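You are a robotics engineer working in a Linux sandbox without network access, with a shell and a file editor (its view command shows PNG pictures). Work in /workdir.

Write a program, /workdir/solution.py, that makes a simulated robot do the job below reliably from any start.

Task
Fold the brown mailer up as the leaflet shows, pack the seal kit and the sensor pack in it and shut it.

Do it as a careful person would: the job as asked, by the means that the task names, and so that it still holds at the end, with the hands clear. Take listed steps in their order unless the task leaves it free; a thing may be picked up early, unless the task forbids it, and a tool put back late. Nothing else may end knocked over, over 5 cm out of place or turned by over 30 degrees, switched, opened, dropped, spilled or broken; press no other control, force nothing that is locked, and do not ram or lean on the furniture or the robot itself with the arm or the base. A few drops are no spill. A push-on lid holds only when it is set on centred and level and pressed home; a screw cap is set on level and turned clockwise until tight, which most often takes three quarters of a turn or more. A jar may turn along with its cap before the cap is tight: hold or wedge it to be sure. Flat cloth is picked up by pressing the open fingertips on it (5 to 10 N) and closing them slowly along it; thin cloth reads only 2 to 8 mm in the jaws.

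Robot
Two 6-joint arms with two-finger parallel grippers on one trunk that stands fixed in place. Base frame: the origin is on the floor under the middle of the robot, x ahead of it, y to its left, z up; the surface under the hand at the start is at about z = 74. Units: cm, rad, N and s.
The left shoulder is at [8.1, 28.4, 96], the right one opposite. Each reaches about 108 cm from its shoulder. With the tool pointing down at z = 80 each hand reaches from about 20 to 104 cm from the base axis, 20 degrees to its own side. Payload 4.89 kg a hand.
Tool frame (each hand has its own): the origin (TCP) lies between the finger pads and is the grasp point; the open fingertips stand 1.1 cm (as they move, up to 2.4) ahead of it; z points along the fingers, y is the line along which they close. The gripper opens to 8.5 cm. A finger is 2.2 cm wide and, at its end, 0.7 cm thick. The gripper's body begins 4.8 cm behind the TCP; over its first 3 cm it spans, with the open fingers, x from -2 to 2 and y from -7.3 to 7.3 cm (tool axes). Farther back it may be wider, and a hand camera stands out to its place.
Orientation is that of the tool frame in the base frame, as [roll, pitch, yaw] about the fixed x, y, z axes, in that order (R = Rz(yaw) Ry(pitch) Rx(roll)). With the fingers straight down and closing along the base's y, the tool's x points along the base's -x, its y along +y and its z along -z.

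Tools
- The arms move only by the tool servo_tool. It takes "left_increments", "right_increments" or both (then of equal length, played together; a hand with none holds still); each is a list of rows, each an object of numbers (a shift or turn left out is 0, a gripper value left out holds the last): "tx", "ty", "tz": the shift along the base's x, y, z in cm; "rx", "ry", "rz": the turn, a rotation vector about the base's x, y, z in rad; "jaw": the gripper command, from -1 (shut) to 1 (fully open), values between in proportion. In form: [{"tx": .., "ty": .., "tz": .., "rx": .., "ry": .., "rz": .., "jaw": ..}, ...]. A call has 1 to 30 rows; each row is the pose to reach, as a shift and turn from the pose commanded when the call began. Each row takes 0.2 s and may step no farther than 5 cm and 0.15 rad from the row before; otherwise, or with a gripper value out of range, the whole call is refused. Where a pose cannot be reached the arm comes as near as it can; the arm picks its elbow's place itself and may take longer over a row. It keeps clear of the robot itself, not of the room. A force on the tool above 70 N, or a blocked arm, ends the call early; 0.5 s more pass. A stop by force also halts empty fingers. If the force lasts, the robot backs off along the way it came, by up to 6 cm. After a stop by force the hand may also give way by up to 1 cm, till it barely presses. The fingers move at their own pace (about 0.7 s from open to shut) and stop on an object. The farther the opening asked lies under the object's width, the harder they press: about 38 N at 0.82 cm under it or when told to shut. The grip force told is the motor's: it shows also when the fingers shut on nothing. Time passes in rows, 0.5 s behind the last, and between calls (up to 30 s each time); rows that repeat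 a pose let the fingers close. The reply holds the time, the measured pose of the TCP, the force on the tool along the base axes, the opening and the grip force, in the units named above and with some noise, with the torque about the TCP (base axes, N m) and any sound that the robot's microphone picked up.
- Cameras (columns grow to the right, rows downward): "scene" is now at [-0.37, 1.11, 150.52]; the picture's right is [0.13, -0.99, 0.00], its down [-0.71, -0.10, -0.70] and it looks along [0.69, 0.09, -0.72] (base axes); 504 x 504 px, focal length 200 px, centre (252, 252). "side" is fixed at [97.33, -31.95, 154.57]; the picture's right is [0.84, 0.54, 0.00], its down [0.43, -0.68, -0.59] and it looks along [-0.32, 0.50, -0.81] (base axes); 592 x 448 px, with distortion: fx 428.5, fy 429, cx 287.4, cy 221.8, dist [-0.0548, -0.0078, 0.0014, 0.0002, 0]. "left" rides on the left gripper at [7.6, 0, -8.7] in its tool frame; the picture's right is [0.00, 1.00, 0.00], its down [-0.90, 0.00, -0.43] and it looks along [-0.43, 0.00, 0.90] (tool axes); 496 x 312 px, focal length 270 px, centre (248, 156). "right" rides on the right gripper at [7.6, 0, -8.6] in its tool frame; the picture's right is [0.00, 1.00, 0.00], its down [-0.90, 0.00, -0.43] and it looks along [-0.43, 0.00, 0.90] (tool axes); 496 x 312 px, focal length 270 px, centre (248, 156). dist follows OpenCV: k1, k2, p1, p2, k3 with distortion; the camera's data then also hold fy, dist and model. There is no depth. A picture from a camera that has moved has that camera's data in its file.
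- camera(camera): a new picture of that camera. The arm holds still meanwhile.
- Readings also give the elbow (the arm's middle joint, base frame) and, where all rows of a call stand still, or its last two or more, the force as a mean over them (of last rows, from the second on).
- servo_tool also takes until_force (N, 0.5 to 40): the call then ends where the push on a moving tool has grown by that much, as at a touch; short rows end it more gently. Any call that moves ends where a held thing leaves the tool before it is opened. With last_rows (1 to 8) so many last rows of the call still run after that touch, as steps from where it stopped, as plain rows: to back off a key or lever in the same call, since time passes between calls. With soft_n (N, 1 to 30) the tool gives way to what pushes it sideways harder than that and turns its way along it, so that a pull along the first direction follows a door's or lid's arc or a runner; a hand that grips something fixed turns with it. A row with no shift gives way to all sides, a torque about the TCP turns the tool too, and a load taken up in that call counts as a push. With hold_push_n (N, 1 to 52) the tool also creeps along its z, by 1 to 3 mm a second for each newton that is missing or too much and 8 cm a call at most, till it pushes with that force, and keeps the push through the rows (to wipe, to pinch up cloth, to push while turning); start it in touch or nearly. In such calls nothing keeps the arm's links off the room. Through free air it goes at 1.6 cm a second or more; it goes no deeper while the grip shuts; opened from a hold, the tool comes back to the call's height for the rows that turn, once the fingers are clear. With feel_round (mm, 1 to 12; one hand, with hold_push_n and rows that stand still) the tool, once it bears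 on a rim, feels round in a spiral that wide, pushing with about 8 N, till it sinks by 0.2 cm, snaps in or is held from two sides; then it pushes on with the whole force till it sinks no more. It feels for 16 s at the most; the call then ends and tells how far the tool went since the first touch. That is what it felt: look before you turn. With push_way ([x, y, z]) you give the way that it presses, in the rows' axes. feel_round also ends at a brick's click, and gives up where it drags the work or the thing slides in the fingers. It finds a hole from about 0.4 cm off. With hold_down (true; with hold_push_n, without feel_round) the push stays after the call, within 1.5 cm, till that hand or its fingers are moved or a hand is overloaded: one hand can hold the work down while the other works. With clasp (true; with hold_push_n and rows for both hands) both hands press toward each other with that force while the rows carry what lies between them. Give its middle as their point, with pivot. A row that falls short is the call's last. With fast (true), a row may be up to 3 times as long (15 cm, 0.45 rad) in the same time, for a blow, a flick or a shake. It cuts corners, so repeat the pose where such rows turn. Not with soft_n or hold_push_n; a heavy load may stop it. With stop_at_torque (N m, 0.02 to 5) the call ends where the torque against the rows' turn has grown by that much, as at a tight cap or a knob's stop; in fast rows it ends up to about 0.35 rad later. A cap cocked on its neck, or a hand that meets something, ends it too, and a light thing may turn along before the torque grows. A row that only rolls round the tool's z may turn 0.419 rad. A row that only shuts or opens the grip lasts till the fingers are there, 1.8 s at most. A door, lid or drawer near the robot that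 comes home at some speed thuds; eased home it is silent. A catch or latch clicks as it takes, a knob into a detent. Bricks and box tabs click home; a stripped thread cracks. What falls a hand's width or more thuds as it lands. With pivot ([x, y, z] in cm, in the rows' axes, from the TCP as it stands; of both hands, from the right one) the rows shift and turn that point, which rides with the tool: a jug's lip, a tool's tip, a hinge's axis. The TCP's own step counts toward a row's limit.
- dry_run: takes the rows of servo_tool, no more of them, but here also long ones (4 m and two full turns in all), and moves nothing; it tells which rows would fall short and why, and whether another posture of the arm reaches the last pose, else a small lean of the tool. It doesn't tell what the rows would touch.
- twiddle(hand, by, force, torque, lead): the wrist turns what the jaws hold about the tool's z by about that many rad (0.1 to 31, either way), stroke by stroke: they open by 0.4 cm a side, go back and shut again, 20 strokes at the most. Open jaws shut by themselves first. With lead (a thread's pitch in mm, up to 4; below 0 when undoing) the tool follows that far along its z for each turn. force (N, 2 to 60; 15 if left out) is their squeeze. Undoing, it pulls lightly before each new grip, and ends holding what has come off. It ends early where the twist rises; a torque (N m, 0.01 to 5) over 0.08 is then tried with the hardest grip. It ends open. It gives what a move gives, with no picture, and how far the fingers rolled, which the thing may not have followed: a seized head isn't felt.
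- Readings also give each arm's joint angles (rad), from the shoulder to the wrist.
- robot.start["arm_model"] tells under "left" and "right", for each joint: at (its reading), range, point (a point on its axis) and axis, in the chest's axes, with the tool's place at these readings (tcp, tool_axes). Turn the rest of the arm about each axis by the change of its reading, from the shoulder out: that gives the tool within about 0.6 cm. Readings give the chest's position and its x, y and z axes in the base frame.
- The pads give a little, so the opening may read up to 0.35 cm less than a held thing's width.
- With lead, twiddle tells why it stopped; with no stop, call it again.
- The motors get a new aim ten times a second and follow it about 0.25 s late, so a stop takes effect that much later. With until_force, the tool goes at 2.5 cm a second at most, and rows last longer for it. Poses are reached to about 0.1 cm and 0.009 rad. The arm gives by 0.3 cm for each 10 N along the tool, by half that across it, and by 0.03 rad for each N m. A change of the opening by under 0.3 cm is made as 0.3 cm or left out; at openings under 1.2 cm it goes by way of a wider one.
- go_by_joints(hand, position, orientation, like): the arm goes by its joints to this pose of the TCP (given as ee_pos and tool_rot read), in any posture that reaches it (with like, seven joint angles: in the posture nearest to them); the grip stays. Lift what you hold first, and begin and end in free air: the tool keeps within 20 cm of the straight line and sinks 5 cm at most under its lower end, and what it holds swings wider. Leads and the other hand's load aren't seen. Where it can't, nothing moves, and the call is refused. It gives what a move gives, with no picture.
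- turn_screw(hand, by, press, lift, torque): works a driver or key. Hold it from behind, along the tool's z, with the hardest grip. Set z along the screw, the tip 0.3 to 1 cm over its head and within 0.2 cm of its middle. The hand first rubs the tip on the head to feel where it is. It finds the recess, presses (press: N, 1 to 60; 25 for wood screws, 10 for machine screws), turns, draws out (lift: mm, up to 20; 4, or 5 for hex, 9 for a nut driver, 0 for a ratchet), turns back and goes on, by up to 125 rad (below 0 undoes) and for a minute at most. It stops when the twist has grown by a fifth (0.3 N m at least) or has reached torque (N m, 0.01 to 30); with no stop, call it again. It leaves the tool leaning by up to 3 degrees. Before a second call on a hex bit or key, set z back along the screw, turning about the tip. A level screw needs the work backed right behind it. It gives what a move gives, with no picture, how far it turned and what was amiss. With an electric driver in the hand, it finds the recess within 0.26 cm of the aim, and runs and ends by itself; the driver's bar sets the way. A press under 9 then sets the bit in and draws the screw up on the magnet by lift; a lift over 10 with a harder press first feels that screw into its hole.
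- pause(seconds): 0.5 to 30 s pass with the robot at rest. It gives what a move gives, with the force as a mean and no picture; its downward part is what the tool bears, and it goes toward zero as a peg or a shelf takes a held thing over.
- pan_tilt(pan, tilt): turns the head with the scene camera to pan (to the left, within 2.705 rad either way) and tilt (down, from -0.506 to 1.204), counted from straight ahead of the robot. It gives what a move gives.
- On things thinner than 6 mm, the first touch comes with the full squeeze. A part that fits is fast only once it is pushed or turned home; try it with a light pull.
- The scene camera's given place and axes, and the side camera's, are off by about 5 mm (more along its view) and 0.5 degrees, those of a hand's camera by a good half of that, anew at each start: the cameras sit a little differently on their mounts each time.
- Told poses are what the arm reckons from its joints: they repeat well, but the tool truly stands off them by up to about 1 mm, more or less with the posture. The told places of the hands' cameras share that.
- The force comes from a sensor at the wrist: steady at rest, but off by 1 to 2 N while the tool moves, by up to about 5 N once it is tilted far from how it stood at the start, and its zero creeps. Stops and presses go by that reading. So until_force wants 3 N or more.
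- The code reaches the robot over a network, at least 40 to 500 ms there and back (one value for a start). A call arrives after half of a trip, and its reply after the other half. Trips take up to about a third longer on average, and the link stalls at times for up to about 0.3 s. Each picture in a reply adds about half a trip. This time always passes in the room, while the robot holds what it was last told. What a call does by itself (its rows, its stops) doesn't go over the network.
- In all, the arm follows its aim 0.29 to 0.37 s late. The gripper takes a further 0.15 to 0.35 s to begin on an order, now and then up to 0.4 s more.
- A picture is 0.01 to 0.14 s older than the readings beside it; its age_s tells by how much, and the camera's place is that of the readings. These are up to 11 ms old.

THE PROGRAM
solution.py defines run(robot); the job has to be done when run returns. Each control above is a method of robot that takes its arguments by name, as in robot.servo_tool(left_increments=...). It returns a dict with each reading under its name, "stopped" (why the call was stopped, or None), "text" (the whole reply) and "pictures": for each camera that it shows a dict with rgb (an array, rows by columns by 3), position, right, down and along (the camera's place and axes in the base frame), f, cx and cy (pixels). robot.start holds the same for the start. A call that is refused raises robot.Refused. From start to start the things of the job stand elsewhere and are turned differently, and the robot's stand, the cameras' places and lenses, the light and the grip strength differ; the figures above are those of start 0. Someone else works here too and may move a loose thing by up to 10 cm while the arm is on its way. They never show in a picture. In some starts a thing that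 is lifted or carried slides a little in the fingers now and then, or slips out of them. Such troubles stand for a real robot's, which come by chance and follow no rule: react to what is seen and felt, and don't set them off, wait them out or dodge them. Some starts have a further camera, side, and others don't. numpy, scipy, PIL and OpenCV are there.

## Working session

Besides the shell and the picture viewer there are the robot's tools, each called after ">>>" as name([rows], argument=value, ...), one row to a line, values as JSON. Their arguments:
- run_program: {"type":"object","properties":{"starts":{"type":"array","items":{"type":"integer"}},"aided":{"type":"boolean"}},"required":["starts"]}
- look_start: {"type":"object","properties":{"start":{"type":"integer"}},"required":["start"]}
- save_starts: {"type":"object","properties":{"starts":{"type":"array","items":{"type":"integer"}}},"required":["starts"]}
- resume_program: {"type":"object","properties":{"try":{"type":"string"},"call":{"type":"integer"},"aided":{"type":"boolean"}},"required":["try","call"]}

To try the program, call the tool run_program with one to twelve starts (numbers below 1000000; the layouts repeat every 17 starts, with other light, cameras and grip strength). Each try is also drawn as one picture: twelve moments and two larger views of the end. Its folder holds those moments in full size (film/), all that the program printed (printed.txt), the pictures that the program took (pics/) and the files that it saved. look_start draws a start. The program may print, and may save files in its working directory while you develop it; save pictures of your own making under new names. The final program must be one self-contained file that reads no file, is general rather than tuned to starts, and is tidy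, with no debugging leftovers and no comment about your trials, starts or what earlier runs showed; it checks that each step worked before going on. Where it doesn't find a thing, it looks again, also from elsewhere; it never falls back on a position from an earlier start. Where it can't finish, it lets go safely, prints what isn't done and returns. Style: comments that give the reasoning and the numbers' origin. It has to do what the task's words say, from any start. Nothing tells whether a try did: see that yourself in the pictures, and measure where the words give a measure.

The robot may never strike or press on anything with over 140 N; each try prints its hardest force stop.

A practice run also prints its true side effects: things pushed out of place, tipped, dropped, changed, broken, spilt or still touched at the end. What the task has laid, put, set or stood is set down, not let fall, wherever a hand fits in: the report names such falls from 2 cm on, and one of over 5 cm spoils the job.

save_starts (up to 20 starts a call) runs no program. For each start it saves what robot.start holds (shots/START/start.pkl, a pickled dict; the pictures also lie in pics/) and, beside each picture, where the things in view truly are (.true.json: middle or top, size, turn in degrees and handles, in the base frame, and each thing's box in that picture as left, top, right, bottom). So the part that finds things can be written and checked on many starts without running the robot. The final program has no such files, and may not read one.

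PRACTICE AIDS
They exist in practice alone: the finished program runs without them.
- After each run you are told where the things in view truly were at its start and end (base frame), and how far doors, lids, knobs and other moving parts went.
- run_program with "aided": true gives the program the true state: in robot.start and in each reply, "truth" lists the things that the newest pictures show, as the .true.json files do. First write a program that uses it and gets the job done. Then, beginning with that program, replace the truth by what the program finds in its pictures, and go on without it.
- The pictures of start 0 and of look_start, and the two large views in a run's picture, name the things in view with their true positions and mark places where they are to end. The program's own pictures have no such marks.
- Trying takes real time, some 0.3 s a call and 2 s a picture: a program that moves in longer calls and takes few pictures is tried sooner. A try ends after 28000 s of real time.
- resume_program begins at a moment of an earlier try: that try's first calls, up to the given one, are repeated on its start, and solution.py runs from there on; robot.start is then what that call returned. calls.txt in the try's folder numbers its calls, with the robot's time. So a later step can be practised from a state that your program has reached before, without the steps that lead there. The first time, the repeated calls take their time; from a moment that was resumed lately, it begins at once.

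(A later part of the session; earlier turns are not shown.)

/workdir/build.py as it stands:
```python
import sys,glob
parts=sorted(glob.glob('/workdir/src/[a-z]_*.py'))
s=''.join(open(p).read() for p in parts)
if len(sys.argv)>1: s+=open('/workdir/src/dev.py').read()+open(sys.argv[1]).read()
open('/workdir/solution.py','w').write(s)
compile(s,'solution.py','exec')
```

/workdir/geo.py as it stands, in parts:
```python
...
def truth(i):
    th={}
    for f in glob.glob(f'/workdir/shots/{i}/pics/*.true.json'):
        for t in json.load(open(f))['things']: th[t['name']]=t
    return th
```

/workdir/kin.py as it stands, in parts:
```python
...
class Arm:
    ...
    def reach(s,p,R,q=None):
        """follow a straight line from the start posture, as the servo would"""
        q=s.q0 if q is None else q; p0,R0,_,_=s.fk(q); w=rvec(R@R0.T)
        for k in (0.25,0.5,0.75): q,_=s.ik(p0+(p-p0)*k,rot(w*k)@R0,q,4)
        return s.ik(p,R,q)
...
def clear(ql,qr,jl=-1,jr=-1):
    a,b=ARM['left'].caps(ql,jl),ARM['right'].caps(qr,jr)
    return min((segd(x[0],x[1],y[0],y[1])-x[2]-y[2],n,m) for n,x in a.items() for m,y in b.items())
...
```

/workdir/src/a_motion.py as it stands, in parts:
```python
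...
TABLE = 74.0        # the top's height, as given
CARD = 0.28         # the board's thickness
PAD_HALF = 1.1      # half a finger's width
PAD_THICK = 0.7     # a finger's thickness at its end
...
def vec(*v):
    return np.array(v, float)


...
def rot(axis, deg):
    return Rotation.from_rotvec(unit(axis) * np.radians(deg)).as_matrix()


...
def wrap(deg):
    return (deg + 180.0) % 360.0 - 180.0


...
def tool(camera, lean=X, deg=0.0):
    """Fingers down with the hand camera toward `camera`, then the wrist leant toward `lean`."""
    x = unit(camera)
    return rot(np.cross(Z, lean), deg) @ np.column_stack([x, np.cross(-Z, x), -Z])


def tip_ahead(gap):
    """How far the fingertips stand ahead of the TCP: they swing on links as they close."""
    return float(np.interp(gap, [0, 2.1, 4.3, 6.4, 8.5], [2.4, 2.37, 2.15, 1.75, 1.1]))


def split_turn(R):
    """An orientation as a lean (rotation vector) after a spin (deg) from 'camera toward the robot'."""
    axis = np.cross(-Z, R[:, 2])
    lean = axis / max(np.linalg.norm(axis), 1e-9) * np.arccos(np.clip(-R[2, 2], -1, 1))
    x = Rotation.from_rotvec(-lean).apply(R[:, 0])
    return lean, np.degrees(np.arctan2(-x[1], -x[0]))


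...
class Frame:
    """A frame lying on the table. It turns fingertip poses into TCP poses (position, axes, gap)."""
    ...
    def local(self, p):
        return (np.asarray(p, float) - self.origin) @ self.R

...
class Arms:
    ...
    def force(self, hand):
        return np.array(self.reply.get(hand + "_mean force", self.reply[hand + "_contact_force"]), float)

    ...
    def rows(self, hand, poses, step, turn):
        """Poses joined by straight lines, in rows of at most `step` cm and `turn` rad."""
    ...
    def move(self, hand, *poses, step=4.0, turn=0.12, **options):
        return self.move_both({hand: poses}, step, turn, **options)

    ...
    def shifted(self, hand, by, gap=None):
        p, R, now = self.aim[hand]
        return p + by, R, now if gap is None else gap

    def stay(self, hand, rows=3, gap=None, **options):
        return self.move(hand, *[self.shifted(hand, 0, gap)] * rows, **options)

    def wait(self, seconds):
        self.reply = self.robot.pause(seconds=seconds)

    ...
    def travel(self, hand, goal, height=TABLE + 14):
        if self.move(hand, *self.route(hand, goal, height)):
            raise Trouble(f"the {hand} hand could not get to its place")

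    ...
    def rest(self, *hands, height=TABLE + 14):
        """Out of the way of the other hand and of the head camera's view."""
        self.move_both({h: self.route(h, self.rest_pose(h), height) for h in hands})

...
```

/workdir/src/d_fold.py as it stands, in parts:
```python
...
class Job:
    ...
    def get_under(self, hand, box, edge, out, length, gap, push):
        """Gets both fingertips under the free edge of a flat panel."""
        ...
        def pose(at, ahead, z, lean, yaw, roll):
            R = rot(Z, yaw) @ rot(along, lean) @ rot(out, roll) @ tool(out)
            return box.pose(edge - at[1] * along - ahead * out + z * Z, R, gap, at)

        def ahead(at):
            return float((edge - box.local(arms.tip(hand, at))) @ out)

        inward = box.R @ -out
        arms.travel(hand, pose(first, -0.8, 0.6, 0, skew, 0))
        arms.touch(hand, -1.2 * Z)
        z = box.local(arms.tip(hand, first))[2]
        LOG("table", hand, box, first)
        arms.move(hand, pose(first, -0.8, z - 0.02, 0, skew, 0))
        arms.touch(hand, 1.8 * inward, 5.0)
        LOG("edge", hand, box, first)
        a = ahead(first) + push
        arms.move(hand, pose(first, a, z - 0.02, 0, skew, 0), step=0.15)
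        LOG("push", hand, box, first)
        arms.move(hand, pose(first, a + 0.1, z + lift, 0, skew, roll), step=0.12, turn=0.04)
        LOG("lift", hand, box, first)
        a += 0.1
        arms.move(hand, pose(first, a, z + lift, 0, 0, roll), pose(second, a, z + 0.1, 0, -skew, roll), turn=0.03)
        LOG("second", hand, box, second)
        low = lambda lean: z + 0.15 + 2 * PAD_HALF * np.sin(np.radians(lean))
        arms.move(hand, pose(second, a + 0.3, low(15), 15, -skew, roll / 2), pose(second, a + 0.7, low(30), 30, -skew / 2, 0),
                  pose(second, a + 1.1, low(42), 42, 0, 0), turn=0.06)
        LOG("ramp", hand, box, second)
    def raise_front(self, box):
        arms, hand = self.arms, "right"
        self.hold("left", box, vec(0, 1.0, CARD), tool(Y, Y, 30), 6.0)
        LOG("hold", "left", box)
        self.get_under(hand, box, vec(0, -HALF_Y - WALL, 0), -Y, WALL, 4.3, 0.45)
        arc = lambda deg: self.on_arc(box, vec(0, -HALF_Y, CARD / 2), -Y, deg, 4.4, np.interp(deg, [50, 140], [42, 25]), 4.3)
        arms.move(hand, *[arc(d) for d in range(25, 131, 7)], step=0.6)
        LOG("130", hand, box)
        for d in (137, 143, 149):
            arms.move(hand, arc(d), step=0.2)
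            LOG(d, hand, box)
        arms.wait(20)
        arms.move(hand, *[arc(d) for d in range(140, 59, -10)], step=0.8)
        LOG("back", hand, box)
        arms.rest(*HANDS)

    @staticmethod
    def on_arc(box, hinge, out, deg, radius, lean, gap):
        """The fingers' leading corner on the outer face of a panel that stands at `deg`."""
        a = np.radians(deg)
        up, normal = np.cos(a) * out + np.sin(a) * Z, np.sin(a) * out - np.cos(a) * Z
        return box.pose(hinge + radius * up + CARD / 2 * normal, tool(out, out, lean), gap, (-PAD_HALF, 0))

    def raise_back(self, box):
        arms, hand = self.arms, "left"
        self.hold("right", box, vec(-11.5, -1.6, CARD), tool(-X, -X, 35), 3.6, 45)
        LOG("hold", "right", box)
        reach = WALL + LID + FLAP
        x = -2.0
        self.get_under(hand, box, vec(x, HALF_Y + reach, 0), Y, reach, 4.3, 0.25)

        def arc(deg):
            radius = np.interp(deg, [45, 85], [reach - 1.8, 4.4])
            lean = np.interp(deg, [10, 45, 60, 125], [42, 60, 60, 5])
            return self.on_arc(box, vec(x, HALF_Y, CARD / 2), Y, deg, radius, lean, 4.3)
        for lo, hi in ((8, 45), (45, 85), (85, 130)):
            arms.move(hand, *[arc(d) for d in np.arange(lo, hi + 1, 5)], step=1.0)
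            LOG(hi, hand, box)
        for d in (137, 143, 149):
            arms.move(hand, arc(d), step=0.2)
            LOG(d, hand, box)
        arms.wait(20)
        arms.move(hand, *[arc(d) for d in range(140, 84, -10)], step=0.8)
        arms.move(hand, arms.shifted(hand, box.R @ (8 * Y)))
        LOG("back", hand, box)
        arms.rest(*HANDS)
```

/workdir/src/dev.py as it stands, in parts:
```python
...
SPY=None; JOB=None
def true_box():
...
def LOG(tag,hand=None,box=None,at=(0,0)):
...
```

View /workdir/my/g1.png

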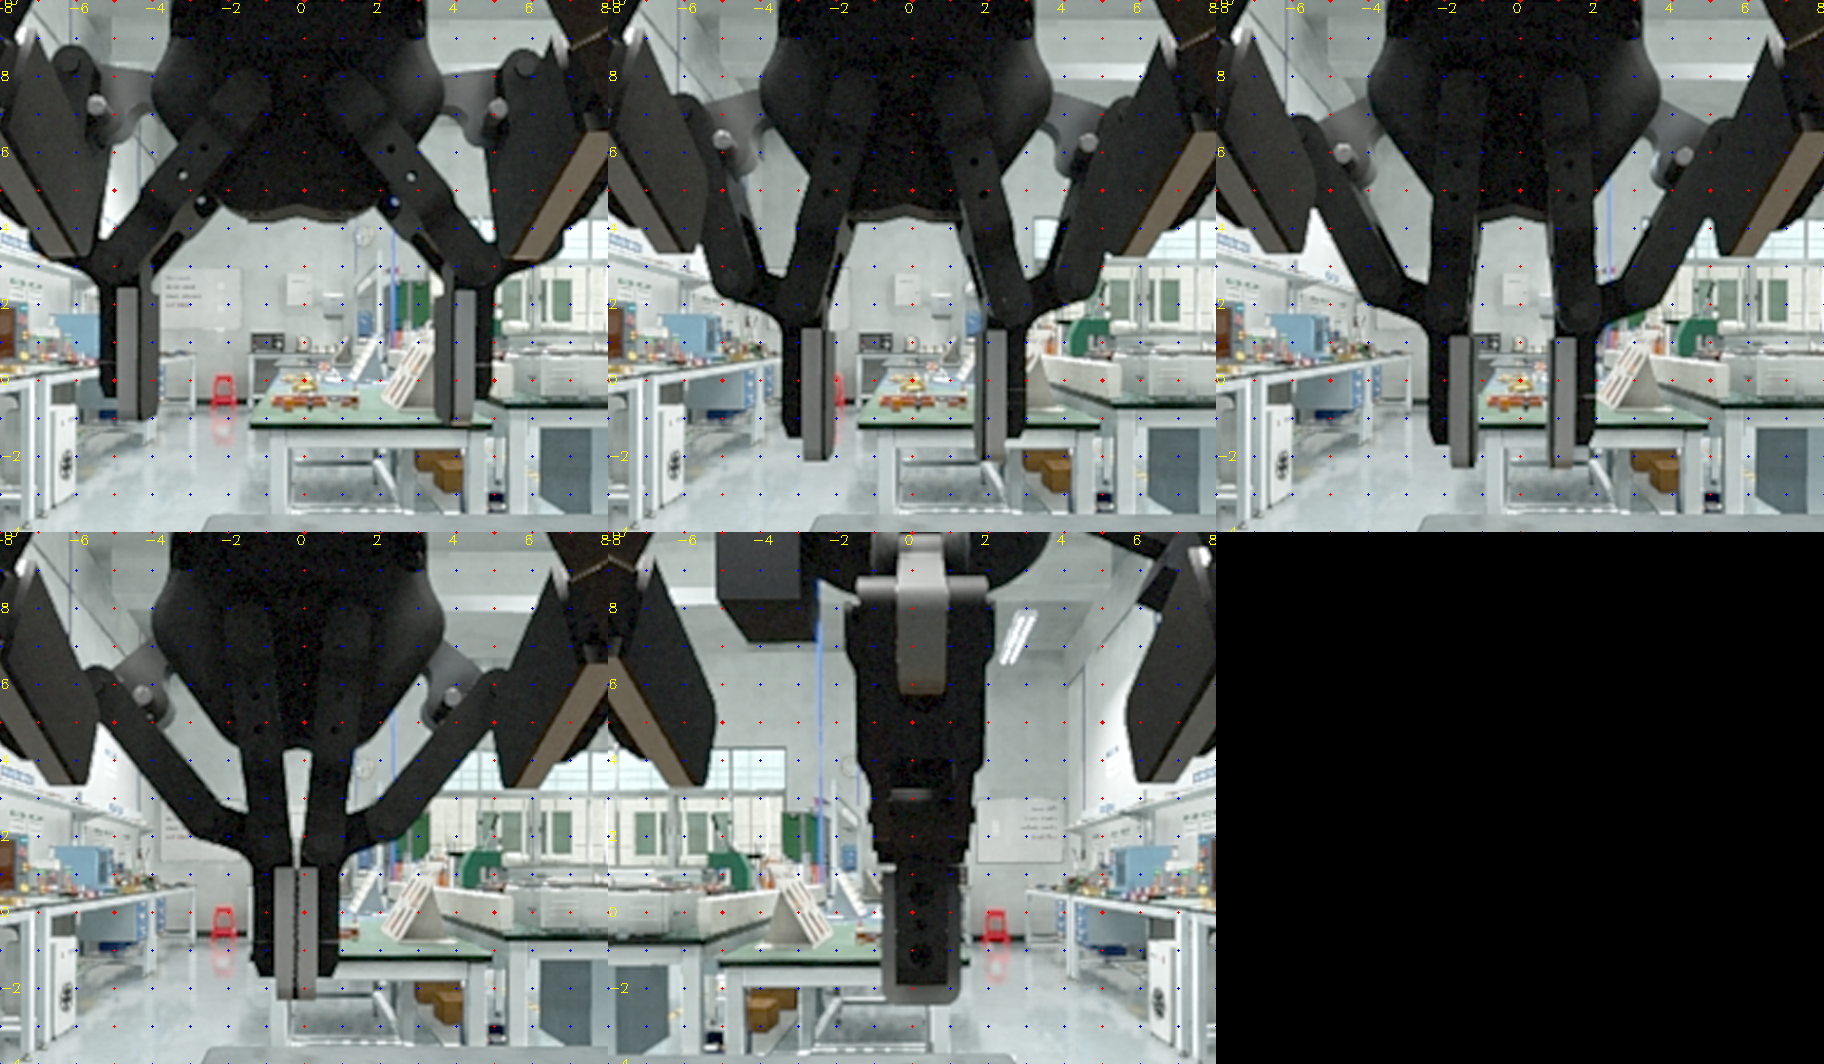

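```bash
cd /workdir && cat > src/b_mailer.py <<'E'


# The blank, in the mailer's frame: x along its length, y toward the lid, origin mid-base. The
# sizes were measured on it in hand camera pictures; hinges lie at half the board's thickness.
HALF_X, HALF_Y, WALL = 8.8, 5.25, 5.45
LID, FLAP, EAR = 10.2, 4.85, 4.85
EAR_X, WING_X = 8.5, 7.7            # hinges of the ears and of the lid's wings
OUTER, RIM, INNER = 5.5, 0.73, 5.22  # a rolled side: outer wall, wall top and inner wall
SIDES = {"left": -1, "right": 1}


def blank():
    """Panels as name: (parent, a point of the hinge, the way away from it, flat outline)."""
    def mirrored(half):
        return half + [(-x, y) for x, y in half[::-1]]

    def strip(x0, x1, y):
        return [(x0, -y), (x1, -y), (x1, y), (x0, y)]
    top = HALF_Y + WALL
    notch = [(1.1 * np.cos(a), -top + 1.1 * np.sin(a)) for a in np.radians([0, 30, 60, 85])]
    panels = {
        "base": (None, (0, 0), X, strip(-HALF_X, HALF_X, HALF_Y)),
        "front": ("base", (0, -HALF_Y), -Y, mirrored([(EAR_X, -HALF_Y), (EAR_X, -top)] + notch)),
        "back": ("base", (0, HALF_Y), Y, mirrored([(EAR_X, HALF_Y), (EAR_X, top)])),
        "lid": ("back", (0, top), Y, mirrored([(WING_X, top), (WING_X, top + LID)])),
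        "flap": ("lid", (0, top + LID), Y, mirrored([(7.2, 20.9), (7.2, 24.0), (6.7, 25.25), (5.5, 25.75)])),
    }
    rim, inner, end = HALF_X + OUTER, HALF_X + OUTER + RIM, HALF_X + OUTER + RIM + INNER
    ear = [(EAR_X, 5.6), (EAR_X + EAR, 5.6), (EAR_X + EAR, 8.95), (10.8, 10.4), (EAR_X, 10.5)]
    tabbed = [(inner, 4.9), (end, 4.6), (end, 3.6), (end + 0.3, 3.4), (end + 0.3, 2.0), (end, 1.8)]
    wing = [(WING_X, 11.0), (9.3, 11.5), (10, 12), (11, 13.2), (12.25, 15), (12.25, 18.5), (WING_X, 20.2)]
    for side, s in SIDES.items():
        for name, parent, hinge, outline in (
                ("front ear", "front", EAR_X, [(x, -y) for x, y in ear]),
                ("back ear", "back", EAR_X, ear),
                ("wing", "lid", WING_X, wing),
                ("outer", "base", HALF_X, strip(HALF_X, rim, 5.4)),
                ("rim", side + " outer", rim, strip(rim, inner, 4.9)),
                ("inner", side + " rim", inner, tabbed + [(x, -y) for x, y in tabbed[::-1]])):
            panels[f"{side} {name}"] = (parent, (s * hinge, 0), s * X, [(s * x, y) for x, y in outline])
    return panels


PANELS = blank()


def fold(angles):
    """Each panel's (R, t), which takes its flat points to their place at these angles (deg)."""
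    placed = {}
    for name, (parent, hinge, out, _) in PANELS.items():
        R0, t0 = placed.get(parent, (np.eye(3), np.zeros(3)))
        pivot, R = vec(*hinge, CARD / 2), rot(np.cross(out, Z), angles.get(name, 0.0))
        placed[name] = R0 @ R, t0 + R0 @ (pivot - R @ pivot)
    return placed
E
sed -i '/^# The blank, in the mailer/,/^LID, FLAP/d' src/d_fold.py
cat > sim.py <<'E'
import glob
exec(''.join(open(p).read() for p in sorted(glob.glob('/workdir/src/[a-z]_*.py'))))
np.set_printoptions(suppress=True,precision=2,linewidth=200)
def _prism(poly,hx,d=0.3):
    poly=np.array(poly,float); out=[]
    lo,hi=poly.min(0),poly.max(0)
    for a,b in zip(poly,np.roll(poly,-1,0)):
        for f in np.linspace(0,1,int(np.linalg.norm(b-a)/d)+2):
            for x in np.linspace(-hx,hx,int(2*hx/d)+2): out.append((x,*(a+f*(b-a))))
    for y in np.arange(lo[0],hi[0],d*1.5):
        for z in np.arange(lo[1],hi[1],d*1.5):
            if cv2.pointPolygonTest(poly.astype(np.float32),(float(y),float(z)),False)>0: out+= [(hx,y,z),(-hx,y,z)]
    return np.array(out)
_G={}
def gripper(gap):
    k=round(gap,1)
    if k in _G: return _G[k]
    t=tip_ahead(gap); g=gap/2; ky=np.interp(gap,[0,2.1,4.3,8.5],[5.9,6.1,6.3,6.9]); kz=np.interp(gap,[0,4.3,8.5],[-6.2,-7.2,-8.4])
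    P={}
    for s,n in ((1,'+'),(-1,'-')):
        m=np.array([1,s,1])
        P['pad'+n]=_prism([(g,t),(g+.7,t),(g+.7,t-3.75),(g,t-3.75)],1.1)*m
        P['fing'+n]=_prism([(g+.7,t-.6),(g+1.25,t-.6),(g+2.9,t-4.4),(g+2.9,t-5.2),(g+.1,t-4.6),(g+.1,t-3.75)],1.3)*m
        P['link'+n]=_prism([(g+2.9,t-4.4),(ky,kz+.4),(ky-.3,kz-.5),(3,-8.5),(3,-6),(g+2,t-5)],1.1)*m
        P['spr'+n]=_prism([(g+.1,t-3.9),(g+1.3,t-3.9),(1.9,-8),(.7,-8)],1.95)*m
    P['palm']=_prism([(1.8,-4.6),(3.7,-7),(3.7,-8.5),(-3.7,-8.5),(-3.7,-7),(-1.8,-4.6)],1.9,0.5)
    a=np.linspace(0,2*np.pi,40); P['body']=np.array([(r*np.cos(b),r*np.sin(b),z) for b in a for z,r in [(-8.2,2.5),(-8.2,3.75)]+[(z,4.0) for z in np.arange(-9,-27,-1.)]])
    P['box']=_prism([(1.6,-7.6),(1.6,-12),(-1.6,-12),(-1.6,-7.6)],1.1,0.5)+[-3.6,0,0]
    P['cam']=_prism([(2.2,-7.8),(2.2,-12),(-2.2,-12),(-2.2,-7.8)],1.6,0.5)+[8.2,0,0]
    _G[k]=P; return P
def pdist(name,pl,Q):
    R,t=pl[name]; q=(Q-t)@R; poly=np.array(PANELS[name][3],float); a=poly; b=np.roll(poly,-1,0)
    p=q[:,None,:2]; e=b-a; f=np.clip(((p-a)*e).sum(-1)/((e*e).sum(-1)+1e-9),0,1); d=np.linalg.norm(p-a-f[...,None]*e,axis=-1).min(1)
    x,y=q[:,0:1],q[:,1:2]; ins=(((a[:,1]>y)!=(b[:,1]>y))&(x<a[:,0]+(y-a[:,1])*e[:,0]/(e[:,1]+1e-12))).sum(1)%2==1
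    dz=np.abs(q[:,2]-CARD/2)-CARD/2
    return np.where(ins,dz,np.hypot(d,np.maximum(dz,0)))
def check(pose,ang,box=None,lim=0.6,skip=()):
    box=box or Frame(); p,R,gap=pose; pl=fold(ang); out=[]
    G={k:box.local(p+v@R.T) for k,v in gripper(gap).items()}
    for n in list(PANELS)+['table']:
        if n in skip: continue
        d=min(((v[:,2].min() if n=='table' else pdist(n,pl,v).min()),k) for k,v in G.items())
        if d[0]<lim: out.append(f'{n}:{d[1]} {d[0]:.2f}')
    return '; '.join(out)
def draw(items,fn,s=14,views=((0,2),(1,2),(0,1)),box=None,lim=((-24,24),(-16,18),(-2,26))):
    """items: list of (angles,[poses])"""
    box=box or Frame(); rows=[]
    for ang,poses in items:
        pl=fold(ang); ims=[]
        for i,j in views:
            im=np.full((int(max(l[1]-l[0] for l in lim[1:])*s),int((lim[i][1]-lim[i][0])*s),3),255,np.uint8)
            px=lambda Q:np.c_[(Q[:,i]-lim[i][0])*s,im.shape[0]-(Q[:,j]-lim[j][0])*s].astype(np.int32)
            for (p,R,gap),c in zip(poses,((200,120,0),(0,140,0))):
                for v in gripper(gap).values():
                    u=px(box.local(p+v@R.T)); u=u[(u>=0).all(1)&(u[:,0]<im.shape[1])&(u[:,1]<im.shape[0])]; im[u[:,1],u[:,0]]=c
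            for n,(R,t) in pl.items():
                for z in (0,CARD): cv2.polylines(im,[px(np.array([(*q,z) for q in PANELS[n][3]])@R.T+t)],True,(0,0,200),1)
            cv2.rectangle(im,(0,0),(im.shape[1]-1,im.shape[0]-1),(0,0,0)); ims.append(im)
        rows.append(np.hstack(ims))
    cv2.imwrite(fn,np.vstack(rows))
def arms_clear(pl,pr):
    import kin
    ql,el=kin.ARM['left'].reach(pl[0],pl[1]); qr,er=kin.ARM['right'].reach(pr[0],pr[1])
    c=kin.clear(ql,qr,pl[2]/4.25-1,pr[2]/4.25-1)
    return f'err {el:.1f} {er:.1f} clear {c[0]:.1f} {c[1]}/{c[2]} low {kin.low("left",ql)[0]:.0f} {kin.low("right",qr)[0]:.0f}'
E
cat > /tmp/e.py <<'E'
from sim import *
def ear_pose(box,s,e,deg,z=1.3,r=3.4):
    # e=-1 front, +1 back
    a=np.radians(deg); along=np.cos(a)*s*X-np.sin(a)*e*Y; n=np.sin(a)*s*X+np.cos(a)*e*Y
    lx=np.interp(deg,[30,80,150],[50,15,10]) if e>0 else np.interp(deg,[30,80,150],[20,15,10])
    ly=np.interp(deg,[0,40,100],[0,15,15]) if e>0 else 0
    R=rot(X,ly)@tool(-Y,s*X,lx)
    half=abs(n@R[:,0])*1.1+abs(n@R[:,1])*0.9
    return box.pose(vec(s*EAR_X,e*HALF_Y,z)+r*along+(half+CARD/2)*n,R)
box=Frame()
for e in (-1,1):
  for d in (-15,0,20,40,60,80,100,120,140,150):
    ang={'front':86,'back':86,'right '+('front' if e<0 else 'back')+' ear':d}
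    if e>0: ang['right front ear']=90
    print(e,d,check(ear_pose(box,1,e,d),ang))
E
PYTHONPATH=. python3 /tmp/e.py
```

```text
Traceback (most recent call last):
  File "/tmp/e.py", line 1, in <module>
    from sim import *
  File "/workdir/sim.py", line 2, in <module>
    exec(''.join(open(p).read() for p in sorted(glob.glob('/workdir/src/[a-z]_*.py'))))
    ~~~~^^^^^^^^^^^^^^^^^^^^^^^^^^^^^^^^^^^^^^^^^^^^^^^^^^^^^^^^^^^^^^^^^^^^^^^^^^^^^^^
  File "<string>", line 1, in <module>
ModuleNotFoundError: No module named 'cv2'
```

```bash
cd /workdir && python3 - <<'E'
p='src/d_fold.py'; s=open(p).read()
old=s[s.index("        arms.move(hand, pose(first, -0.8, z - 0.02"):s.index('        arms.move(hand, pose(first, a + 0.1')]
new='''        arms.move(hand, *[pose(first, -0.6, z, 0, skew, 0)] * 3)
        free, a = arms.force(hand), 0.0
        for _ in range(8):
            arms.move(hand, *[pose(first, a, z, 0, skew, 0)] * 4, step=0.15)
            missing = push - (free - arms.force(hand)) @ inward
            LOG(f"push {a:.2f} {missing:.1f}", hand, box, first)
            if missing < 1.5:
                break
            a += min(missing / 25, 0.2)
'''
s=s.replace(old,new).replace("-Y, WALL, 4.3, 0.45)","-Y, WALL, 4.3, 10)").replace("Y, reach, 4.3, 0.25)","Y, reach, 4.3, 6)")
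s+='''
    @staticmethod
    def front_grip(box, hand, gap, back=0.0):
        """The pose in which a hand holds the front wall beside its notch, leaning to its own side."""
        out = SIDES[hand] * X
        R = tool(out, out, 28)
        return box.pose(3.0 * out + vec(0, -HALF_Y, 2.9) - back * R[:, 2], R, gap)

    def take_front(self, hand, box):
        arms = self.arms
        arms.travel(hand, self.front_grip(box, hand, 3.0, 6.0), TABLE + 26)
        arms.move(hand, self.front_grip(box, hand, 3.0), step=1.0)
        arms.move(hand, *[self.front_grip(box, hand, 0.0)] * 6)
        LOG(f"took {arms.gap(hand):.2f}", hand, box)

    def leave_front(self, hand, box):
        arms = self.arms
        arms.stay(hand, 5, gap=3.0)
        arms.move(hand, self.front_grip(box, hand, 3.0, 7.0), step=1.5)
        arms.rest(hand)

    def carry(self, hand, box, goal):
        """Slides the box, held by its front wall, to `goal`."""
        turn = wrap(goal.yaw - box.yaw)
        steps = np.linspace(0, 1, int(abs(turn) // 6) + 2)
        frames = [Frame(*(box.origin + f * (goal.origin - box.origin))[:2], box.yaw + f * turn) for f in steps]
        poses = [self.front_grip(frame, hand, 0.0) for frame in frames]
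        self.arms.move(hand, *[(p + 0.2 * Z, R, gap) for p, R, gap in poses], poses[-1], step=1.5)

    @staticmethod
    def ear_pose(box, s, e, deg, off=0.0):
        """The shut fingers against the outer face of an ear (side s; e = -1 front, 1 back) at `deg`."""
        a = np.radians(deg)
        along, normal = np.cos(a) * s * X - np.sin(a) * e * Y, np.sin(a) * s * X + np.cos(a) * e * Y
        lean = np.interp(deg, [35, 85, 150], [50 if e > 0 else 25, 15, 12])
        R = rot(Z, s * e * np.interp(deg, [90, 150], [0, 20])) @ tool(-Y, s * X, lean)
        if e > 0:
            R = rot(X, np.interp(deg, [0, 40], [0, 14])) @ R
        tip = vec(s * EAR_X, e * HALF_Y, 2.6) + 3.3 * along
        return box.pose(tip + (bulk(R, -normal, 2.7) + CARD / 2 + off) * normal, R)

    def fold_ear(self, hand, box, e):
        arms, s = self.arms, SIDES[hand]
        p, R, gap = self.ear_pose(box, s, e, -15, 0.6)
        arms.travel(hand, (p - 6 * R[:, 2], R, gap), TABLE + 12)
        arms.move(hand, (p, R, gap), step=1.5)
        for lo, hi in ((-10, 60), (70, 130), (135, 155)):
            arms.move(hand, *[self.ear_pose(box, s, e, d) for d in np.linspace(lo, hi, 8)], step=0.8)
            LOG(f"ear {hi}", hand, box)
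        arms.wait(15)
        arms.move(hand, *[self.ear_pose(box, s, e, d, 0.3) for d in range(145, 64, -10)], step=0.8)
        p, R, gap = arms.aim[hand]
        arms.move(hand, (p + box.R @ vec(s * 4, -e * 0.5, 5), R, gap), step=1.5)
        LOG("ear off", hand, box)

    def raise_side(self, hand, box):
        arms, out = self.arms, SIDES[hand] * X
        reach = OUTER + RIM + INNER
        self.get_under(hand, box, (HALF_X + reach + 0.3) * out, out, reach, 4.3, 5)
        arc = lambda deg: self.on_arc(box, HALF_X * out + CARD / 2 * Z, out, deg, reach - 1.8, 42, 4.3)
        for lo, hi in ((14, 50), (55, 80), (85, 100)):
            arms.move(hand, *[arc(d) for d in np.arange(lo, hi + 1, 5)], step=0.8)
            LOG(f"side {hi}", hand, box)
        arms.wait(5)
        arms.move(hand, *[arc(d) for d in range(90, 34, -8)], step=1.2)
        arms.move(hand, arms.shifted(hand, box.R @ (4 * out)))
        LOG("side off", hand, box)

    def roll_side(self, hand, box):
        arms, s = self.arms, SIDES[hand]

        def pose(x, z, gap, lean):
            """The inner finger's inner face at x, its tip at height z."""
            R = tool(-Y, s * X, lean)
            return box.pose(vec(s * x, -0.5, z), R, gap, (0, -np.sign(R[0, 1]) * s * gap / 2))
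        arms.move(hand, pose(20, 6.5, 5.5, 20))
        arms.move(hand, pose(16, 7.0, 5.5, 20), pose(10.5, 9.2, 5.5, 15), step=0.8)
        LOG("upright", hand, box)
        arms.move(hand, *[pose(9.0 + 4.0 * np.cos(a), 5.9 + 3.6 * np.sin(a), 5.5, 12) for a in np.radians(range(90, 181, 15))], step=0.6)
        LOG("level", hand, box)
        arms.move(hand, pose(4.9, 4.0, 4.6, 6), step=0.4)
        LOG("down", hand, box)
        arms.move(hand, pose(5.2, 2.4, 4.0, 0), step=0.4)
        LOG("down", hand, box)
        for g in (3.3, 2.6, 1.9, 1.3):
            arms.move(hand, *[pose(9.15 - g, 2.2, g, 0)] * 2)
            LOG(f"close {arms.gap(hand):.2f} {arms.reply[hand + '_gripper_force']}", hand, box)
        arms.move(hand, *[box.pose(vec(s * 8.44, -0.5, 2.2), tool(-Y), 0.0)] * 6)
        LOG(f"shut {arms.gap(hand):.2f} {arms.reply[hand + '_gripper_force']}", hand, box)
        arms.stay(hand, 5, gap=3.0)
        LOG("open", hand, box)
        arms.move(hand, arms.shifted(hand, 6 * Z), step=1.0)
        LOG("up", hand, box)
'''
open(p,'w').write(s)
p='src/a_motion.py'; s=open(p).read()
s=s.replace('''def split_turn(R):''','''def bulk(R, way, depth):
    """How far the last `depth` cm of the shut fingers stand out along `way` from their tip's middle."""
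    x, y, z = np.asarray(way, float) @ R
    sections = (PAD_HALF, PAD_THICK, 0.0), (1.3, 1.25, 0.6), (1.3, 1.25 + 0.43 * (depth - 0.6), depth)
    return max(abs(x) * a + abs(y) * b - z * c for a, b, c in sections)


def split_turn(R):''')
open(p,'w').write(s)
E
cat >> sim.py <<'E'
from scipy.spatial import cKDTree
def gg(a,b):
    A=np.vstack([a[0]+v@a[1].T for v in gripper(a[2]).values()]); B=np.vstack([b[0]+v@b[1].T for v in gripper(b[2]).values()])
    return round(float(cKDTree(A).query(B[::3])[0].min()),1)
E
cat > /tmp/e.py <<'E'
from sim import *
for bx in (55,73):
 box=Frame(bx,0,-90); h=Job.front_grip(box,'left',0.3)
 print(check(Job.front_grip(box,'left',3),{'front':86,'back':86,'left front ear':95,'left back ear':95,'left outer':90,'left rim':90,'left inner':90},box,1.0))
 for e in (-1,1):
  for d in (-15,20,40,60,90,120,155):
    ang={'front':90,'back':86,'right '+('front' if e<0 else 'back')+' ear':d}
    if e>0: ang['right front ear']=95
    P=Job.ear_pose(box,1,e,d)
    print(e,d,check(P,ang,box) if bx==55 else '',gg(P,h),arms_clear(h,P))
 for x,z,g,l in ((5,5.9,5.5,12),(5.2,2.4,4,0),(7.9,2.2,1,0)):
    R=tool(-Y,X,l); P=box.pose(vec(x,-.5,z),R,g,(0,-np.sign(R[0,1])*g/2)); print(check(P,{'front':90,'back':90,'right outer':90,'right rim':90,'right inner':90,'right front ear':90,'right back ear':90},box),gg(P,h),arms_clear(h,P))
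 print('turn',[arms_clear(Job.front_grip(Frame(bx+8*(1-f),-4*(1-f),-90*f),'left',0),(vec(52,-34,104),tool(-X),0)) for f in (0,.5)])
E
python3 /tmp/e.py
```

```text
front:pad- 0.98
-1 -15 right front ear:fing- 0.29 12.3 err 0.0 0.0 clear 12.5 box/kn low 8 9
-1 20 right front ear:fing+ 0.00 13.3 err 0.0 0.0 clear 13.2 box/kn low 8 9
-1 40 right front ear:fing+ 0.00 13.3 err 0.0 0.0 clear 13.0 box/kn low 8 9
-1 60 right front ear:fing+ 0.08 12.7 err 0.0 0.0 clear 12.0 box/kn low 8 9
-1 90 right front ear:fing+ 0.07 10.5 err 0.0 0.0 clear 9.8 box/kn low 8 10
-1 120 right front ear:fing+ 0.14 9.0 err 0.0 0.0 clear 8.7 box/kn low 8 10
-1 155 front:fing- 0.42; right front ear:fing+ 0.03 6.4 err 0.0 0.0 clear 6.2 box/kn low 8 10
1 -15 right back ear:fing- 0.14 16.9 err 0.0 0.0 clear 18.0 fa/fa low 8 6
1 20 right back ear:fing+ -0.14 16.1 err 0.0 0.0 clear 17.2 fa/fa low 8 6
1 40 right back ear:fing+ -0.13 15.3 err 0.0 0.0 clear 16.3 fa/fa low 8 7
1 60 right back ear:fing+ -0.12 14.0 err 0.0 0.0 clear 14.9 box/kn low 8 8
1 90 right back ear:fing+ 0.14 10.8 err 0.0 0.0 clear 10.3 box/kn low 8 9
1 120 right front ear:fing+ 0.25; right back ear:fing+ 0.15 9.0 err 0.0 0.0 clear 8.3 box/kn low 8 10
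1 155 lid:box 0.24; right back ear:fing+ 0.22; right wing:box 0.15 7.1 err 0.0 0.0 clear 6.4 box/kn low 8 10
 6.9 err 0.0 0.0 clear 6.8 box/kn low 8 12
right front ear:pad- 0.56; right back ear:pad- 0.56; right outer:pad- 0.26; right rim:pad- 0.40 5.5 err 0.0 0.0 clear 5.1 ka/kn low 8 10
right front ear:pad- 0.26; right back ear:pad- 0.26; right outer:pad- -0.04; right rim:pad- 0.10; right inner:pad+ 0.03 6.9 err 0.0 0.0 clear 6.6 ka/kn low 8 10
turn ['err 0.0 0.0 clear 16.2 w3/kn low 8 16', 'err 0.0 0.0 clear 27.4 elb/elb low 8 16']
front:pad- 0.98
-1 -15  12.3 err 0.0 0.0 clear 12.5 box/kn low 8 9
-1 20  13.3 err 0.0 0.0 clear 13.2 box/kn low 8 9
-1 40  13.3 err 0.0 0.0 clear 13.0 box/kn low 8 9
-1 60  12.7 err 0.0 0.0 clear 12.0 box/kn low 8 9
-1 90  10.5 err 0.0 0.0 clear 9.8 box/kn low 8 10
-1 120  9.0 err 0.0 0.0 clear 8.7 box/kn low 8 10
-1 155  6.4 err 0.0 0.0 clear 6.2 box/kn low 8 10
1 -15  16.9 err 0.0 0.0 clear 18.0 fa/fa low 8 6
1 20  16.1 err 0.0 0.0 clear 17.2 fa/fa low 8 6
1 40  15.3 err 0.0 0.0 clear 16.3 fa/fa low 8 7
1 60  14.0 err 0.0 0.0 clear 14.9 box/kn low 8 8
1 90  10.8 err 0.0 0.0 clear 10.3 box/kn low 8 9
1 120  9.0 err 0.0 0.0 clear 8.3 box/kn low 8 10
1 155  7.1 err 0.0 0.0 clear 6.4 box/kn low 8 10
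 6.9 err 0.0 0.0 clear 6.8 box/kn low 8 12
right front ear:pad- 0.56; right back ear:pad- 0.56; right outer:pad- 0.26; right rim:pad- 0.40 5.5 err 0.0 0.0 clear 5.1 ka/kn low 8 10
right front ear:pad- 0.26; right back ear:pad- 0.26; right outer:pad- -0.04; right rim:pad- 0.10; right inner:pad+ 0.03 6.9 err 0.0 0.0 clear 6.6 ka/kn low 8 10
turn ['err 0.0 0.0 clear 18.7 w3/kn low 8 16', 'err 0.0 0.0 clear 31.2 w2/kn low 8 16']
```

```bash
cd /workdir && sed -i 's/np.interp(deg, \[0, 40\], \[0, 14\])/np.interp(deg, [0, 40, 150], [0, 14, 18])/' src/d_fold.py && cat >> src/dev.py <<'E'
def ANG(k): return SPY.truth[k]['now']
E
cat > t.py <<'E'
def trial(job):
    a=job.arms; edge=44.5
    job.raise_back(true_box()); LOG('back done')
    if ANG('B')<70: return
    box=true_box(); job.take_front('left',box); goal=Frame(edge+11,0,-90); job.carry('left',box,goal); LOG('turned','left',goal)
    box=true_box()
    job.fold_ear('right',box,-1); job.fold_ear('right',box,1); a.rest('right'); LOG('ears','right',box)
E
python3 build.py t.py
```

```text
(no output)
```

>>> resume_program(try="017_start3", call=42, aided=true)

```text
start 3: the program ran to its end; ended at 225 s after 23 calls; force stops 0; side effects: none; picture: runs/018_start3/film.png
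truly, at the start (base frame, cm): brown mailer middle [62.1, -1.8, 74.1], turned -99.0 degrees; seal kit middle [66.8, 29.9, 74.8], turned -10.0 degrees; brown mailer inside top [62.5, -1.9, 74.3], turned -99.0 degrees; sensor pack middle [63.5, -27.0, 74.8], turned -110.0 degrees; brown mailer right inner wall middle [59.4, -19.3, 74.1], turned to 0.0 degrees (shut 90.0, open 0.0); brown mailer right wall top middle [59.9, -16.3, 74.1], turned to 0.0 degrees (shut 90.0, open 0.0); brown mailer right front ear middle [52.7, -11.3, 74.1], turned to -0.0 degrees (shut 90.0, open 0.0); brown mailer right outer wall middle [60.3, -13.3, 74.1], turned to -0.0 degrees (shut 90.0, open 0.0); brown mailer left inner wall middle [64.8, 15.7, 74.1], turned to 0.0 degrees (shut 90.0, open 0.0); brown mailer left wall top middle [64.3, 12.7, 74.1], turned to 0.0 degrees (shut 90.0, open 0.0); brown mailer right back ear middle [68.2, -13.7, 74.1], turned to 0.0 degrees (shut 90.0, open 0.0); brown mailer left front ear middle [56.0, 10.0, 74.1], turned to -0.0 degrees (shut 90.0, open 0.0); brown mailer left outer wall middle [63.8, 9.7, 74.1], turned to -0.0 degrees (shut 90.0, open 0.0); brown mailer front wall middle [54.2, -0.6, 74.1], turned to 0.0 degrees (shut 90.0, open 0.0); brown mailer right lid wing middle [76.4, -13.8, 74.1], turned to 0.0 degrees (shut 90.0, open 0.0); brown mailer left back ear middle [71.5, 7.6, 74.1], turned to 0.0 degrees (shut 90.0, open 0.0)
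truly, at the end (base frame, cm): brown mailer middle [61.9, -4.4, 74.2], turned -5.0 degrees; seal kit middle [66.8, 29.9, 74.8], turned -10.0 degrees; brown mailer inside top [61.9, -4.0, 74.3], turned -5.0 degrees; sensor pack middle [65.7, -29.5, 74.8], turned -140.0 degrees; brown mailer left lid wing middle [53.1, 5.9, 80.9], turned to -6.7 degrees (shut 90.0, open 0.0); brown mailer tuck flap middle [62.6, 2.9, 88.0], turned to -1.1 degrees (shut 90.0, open 0.0); brown mailer left front ear middle [50.6, -9.8, 76.5], turned to -7.6 degrees (shut 90.0, open 0.0); brown mailer front wall middle [61.3, -10.6, 76.7], turned to 68.8 degrees (shut 90.0, open 0.0); brown mailer lid middle [62.7, 4.8, 80.8], turned to 86.8 degrees (shut 90.0, open 0.0); brown mailer right front ear middle [72.0, -11.8, 76.5], turned to -7.6 degrees (shut 90.0, open 0.0); brown mailer left back ear middle [51.9, 4.3, 74.9], turned to 0.1 degrees (shut 90.0, open 0.0); brown mailer left outer wall middle [50.3, -3.3, 74.2], turned to -0.0 degrees (shut 90.0, open 0.0); brown mailer right lid wing middle [72.4, 4.1, 80.9], turned to -6.6 degrees (shut 90.0, open 0.0); brown mailer left wall top middle [47.3, -3.0, 74.2], turned to 0.7 degrees (shut 90.0, open 0.0); brown mailer back wall middle [62.6, 3.5, 75.0], turned to 17.7 degrees (shut 90.0, open 0.0); brown mailer left inner wall middle [44.2, -2.8, 74.2], turned to 0.0 degrees (shut 90.0, open 0.0)
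truly, parts that move: brown mailer right inner wall turns from 90 (shut) to 0 (open) degrees: 0 at the start, 0 to 0.1 on the way, 0.1 at the end; brown mailer right wall top turns from 90 (shut) to 0 (open) degrees: 0 at the start, 0 to 0.1 on the way, 0.1 at the end; brown mailer right front ear turns from 90 (shut) to 0 (open) degrees: -0 at the start, -20.1 to 0.1 on the way, -7.6 at the end; brown mailer right outer wall turns from 90 (shut) to 0 (open) degrees: -0 at the start, -0 to -0 on the way, 0 at the end; brown mailer left inner wall turns from 90 (shut) to 0 (open) degrees: 0 at the start, 0 to 0 on the way, 0 at the end; brown mailer left wall top turns from 90 (shut) to 0 (open) degrees: 0 at the start, 0 to 0.7 on the way, 0.7 at the end; brown mailer right back ear turns from 90 (shut) to 0 (open) degrees: 0 at the start, 0 to 0.1 on the way, 0.1 at the end; brown mailer left front ear turns from 90 (shut) to 0 (open) degrees: -0 at the start, -20.1 to 0.1 on the way, -7.6 at the end
3 hold r[-11.52  -1.5    0.91] F[-4.4 -3.1 43.8] M[0. 0.] 0 F86 lfe-8 rfe-8
5 table l[-4.88 26.55  0.06] F[-1.9 -0.6  1.8] M[0. 0.] 0 F86 lfe-8 rfe-8?
7 push 0.00 2.0 l[-4.87 25.85  0.09] F[0.1 4.  0.8] M[0. 0.] 0 F86 lfe-8 rfe-8?
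8 push 0.08 -1.2 l[-4.86 25.84  0.08] F[-0.3  7.6  0.8] M[0. 0.] 0 F86 lfe-8 rfe-8?
9 lift l[-4.85 25.8   1.09] F[ 0.2  7.2 -0.3] M[0. 0.] 0 F86 Lid2 lfe-8 rfe-8?
10 second l[ 0.86 25.75  0.17] F[0.4 6.4 0.5] M[ 0.  -0.1] 0 F86 Lid2 lfe-8 rfe-8?
11 ramp l[ 0.81 24.5   1.74] F[ 1.4 -1.3  0. ] M[ 0.  -0.1] 0 F86 B5 Lid4 lfe-8 rfe-8?
12 45 l[-2.01 19.62 11.85] F[ 1.8  0.1 -0.7] M[ 0.  -0.1] 0 F86 B34 Lid12 T4 lfe-8 rfe-8?
13 85 l[-1.96  6.93  4.19] F[0.3 8.1 9.8] M[ 0.  -0.1] 0 F86 B26 Lid136 lfe-8 rfe-8?
14 130 l[-1.91  3.74  4.07] F[-0.6  5.8 10.9] M[ 0.  -0.1] 0 F74 B45 Lid138 lG-6 rG-6 lfe-8 rfe-8?
15 137 l[-1.9   3.32  3.92] F[-0.5  6.4 14.9] M[ 0.  -0.1] 0 F67 B48 Lid139 T-2 lG-9 rG-8 lfe-8 rfe-8?
16 143 l[-1.87  2.99  3.76] F[-2.4  5.4 18.4] M[ 0.  -0.1] 0 F61 B50 Lid140 T-5 lG-12 rG-10 lfe-8 rfe-8?
17 149 l[-1.82  2.74  3.58] F[-2.2  5.4 22.7] M[ 0.  -0.1] 0 F56 B52 Lid141 T-8 lG-15 rG-12 lfe-8 rfe-8?
19 ht; 21 back l[-1.96 14.27  3.71] F[-0.2 -1.2  0.4] M[ 0.  -0.1] 0 F69 B18 Lid87 lG-7 rG-7 lfe-8 rfe-8?
22 ht; 23 back done M[61.9, -4.4, 74.2] -5.0 F69 B18 Lid87 lG-7 rG-7 lfe-8 rfe-8
```

View /workdir/runs/018_start3/film.png

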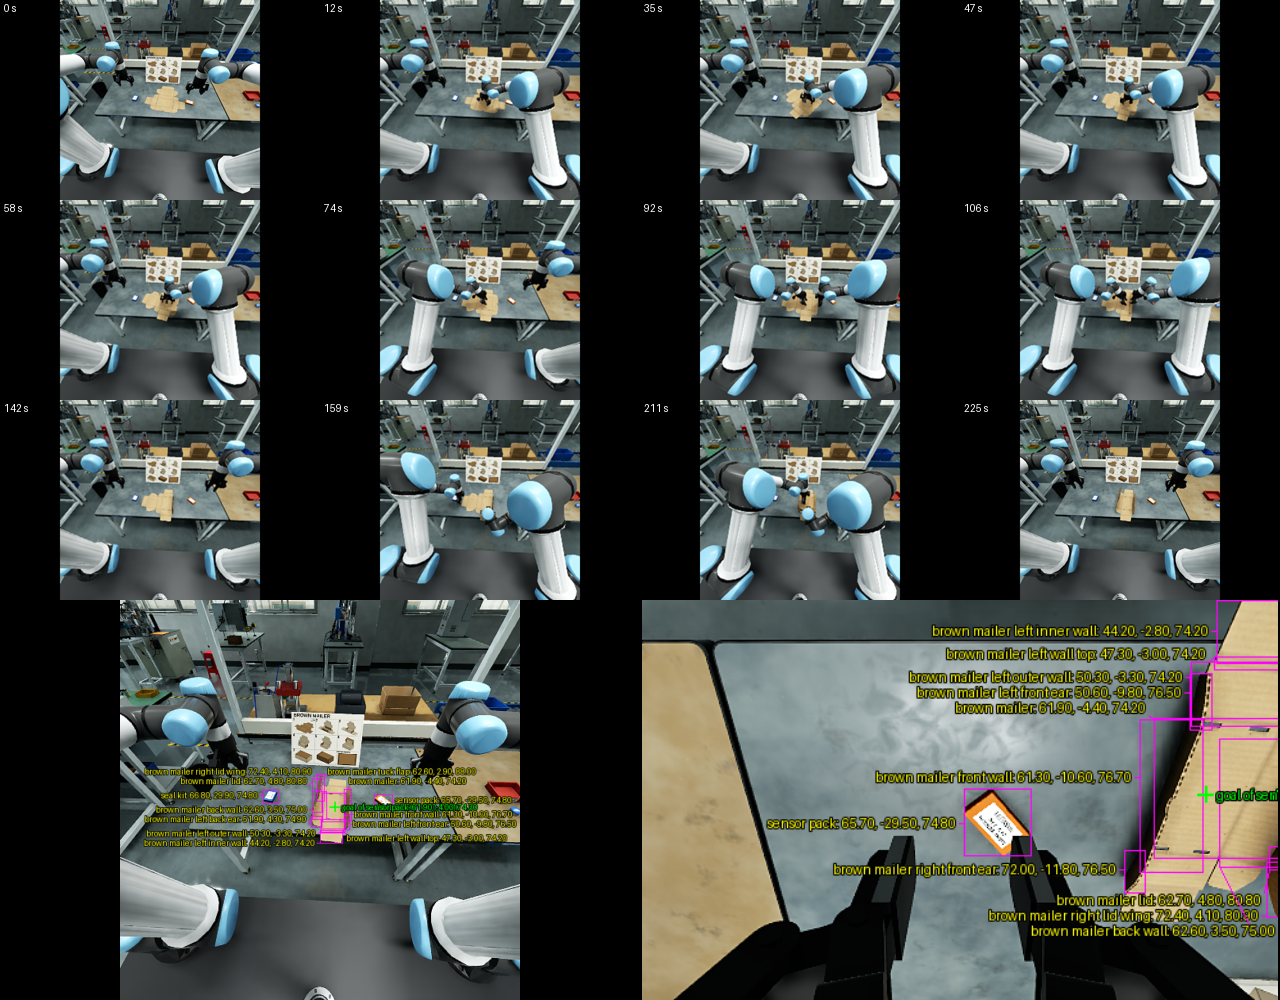

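```bash
cd /workdir && tail -25 runs/018_start3/calls.txt; ls runs/018_start3/film; python3 -c "
import cv2,glob
for f in sorted(glob.glob('runs/018_start3/film/*'))[:3]: print(f,cv2.imread(f).shape if f.endswith('png') else '')"
```

```text
41 136.3 s servo_tool
42 142.1 s servo_tool
43 146.5 s servo_tool
44 149.6 s servo_tool
45 151.5 s servo_tool
46 156.3 s servo_tool
47 158.9 s servo_tool
48 160.6 s servo_tool
49 163.2 s servo_tool
50 164.9 s servo_tool
51 167.1 s servo_tool
52 169.2 s servo_tool
53 173.0 s servo_tool
54 177.1 s servo_tool
55 182.5 s servo_tool
56 185.4 s servo_tool
57 187.0 s servo_tool
58 188.5 s servo_tool
59 190.1 s servo_tool
60 210.9 s pause
61 213.7 s servo_tool
62 215.2 s servo_tool
63 218.2 s servo_tool
64 219.8 s servo_tool
65 225.3 s servo_tool
00_0s.png
01_12s.png
02_35s.png
03_47s.png
04_58s.png
05_74s.png
06_92s.png
07_106s.png
08_142s.png
09_159s.png
10_211s.png
11_225s.png
runs/018_start3/film/00_0s.png (400, 640, 3)
runs/018_start3/film/01_12s.png (400, 640, 3)
runs/018_start3/film/02_35s.png (400, 640, 3)
```

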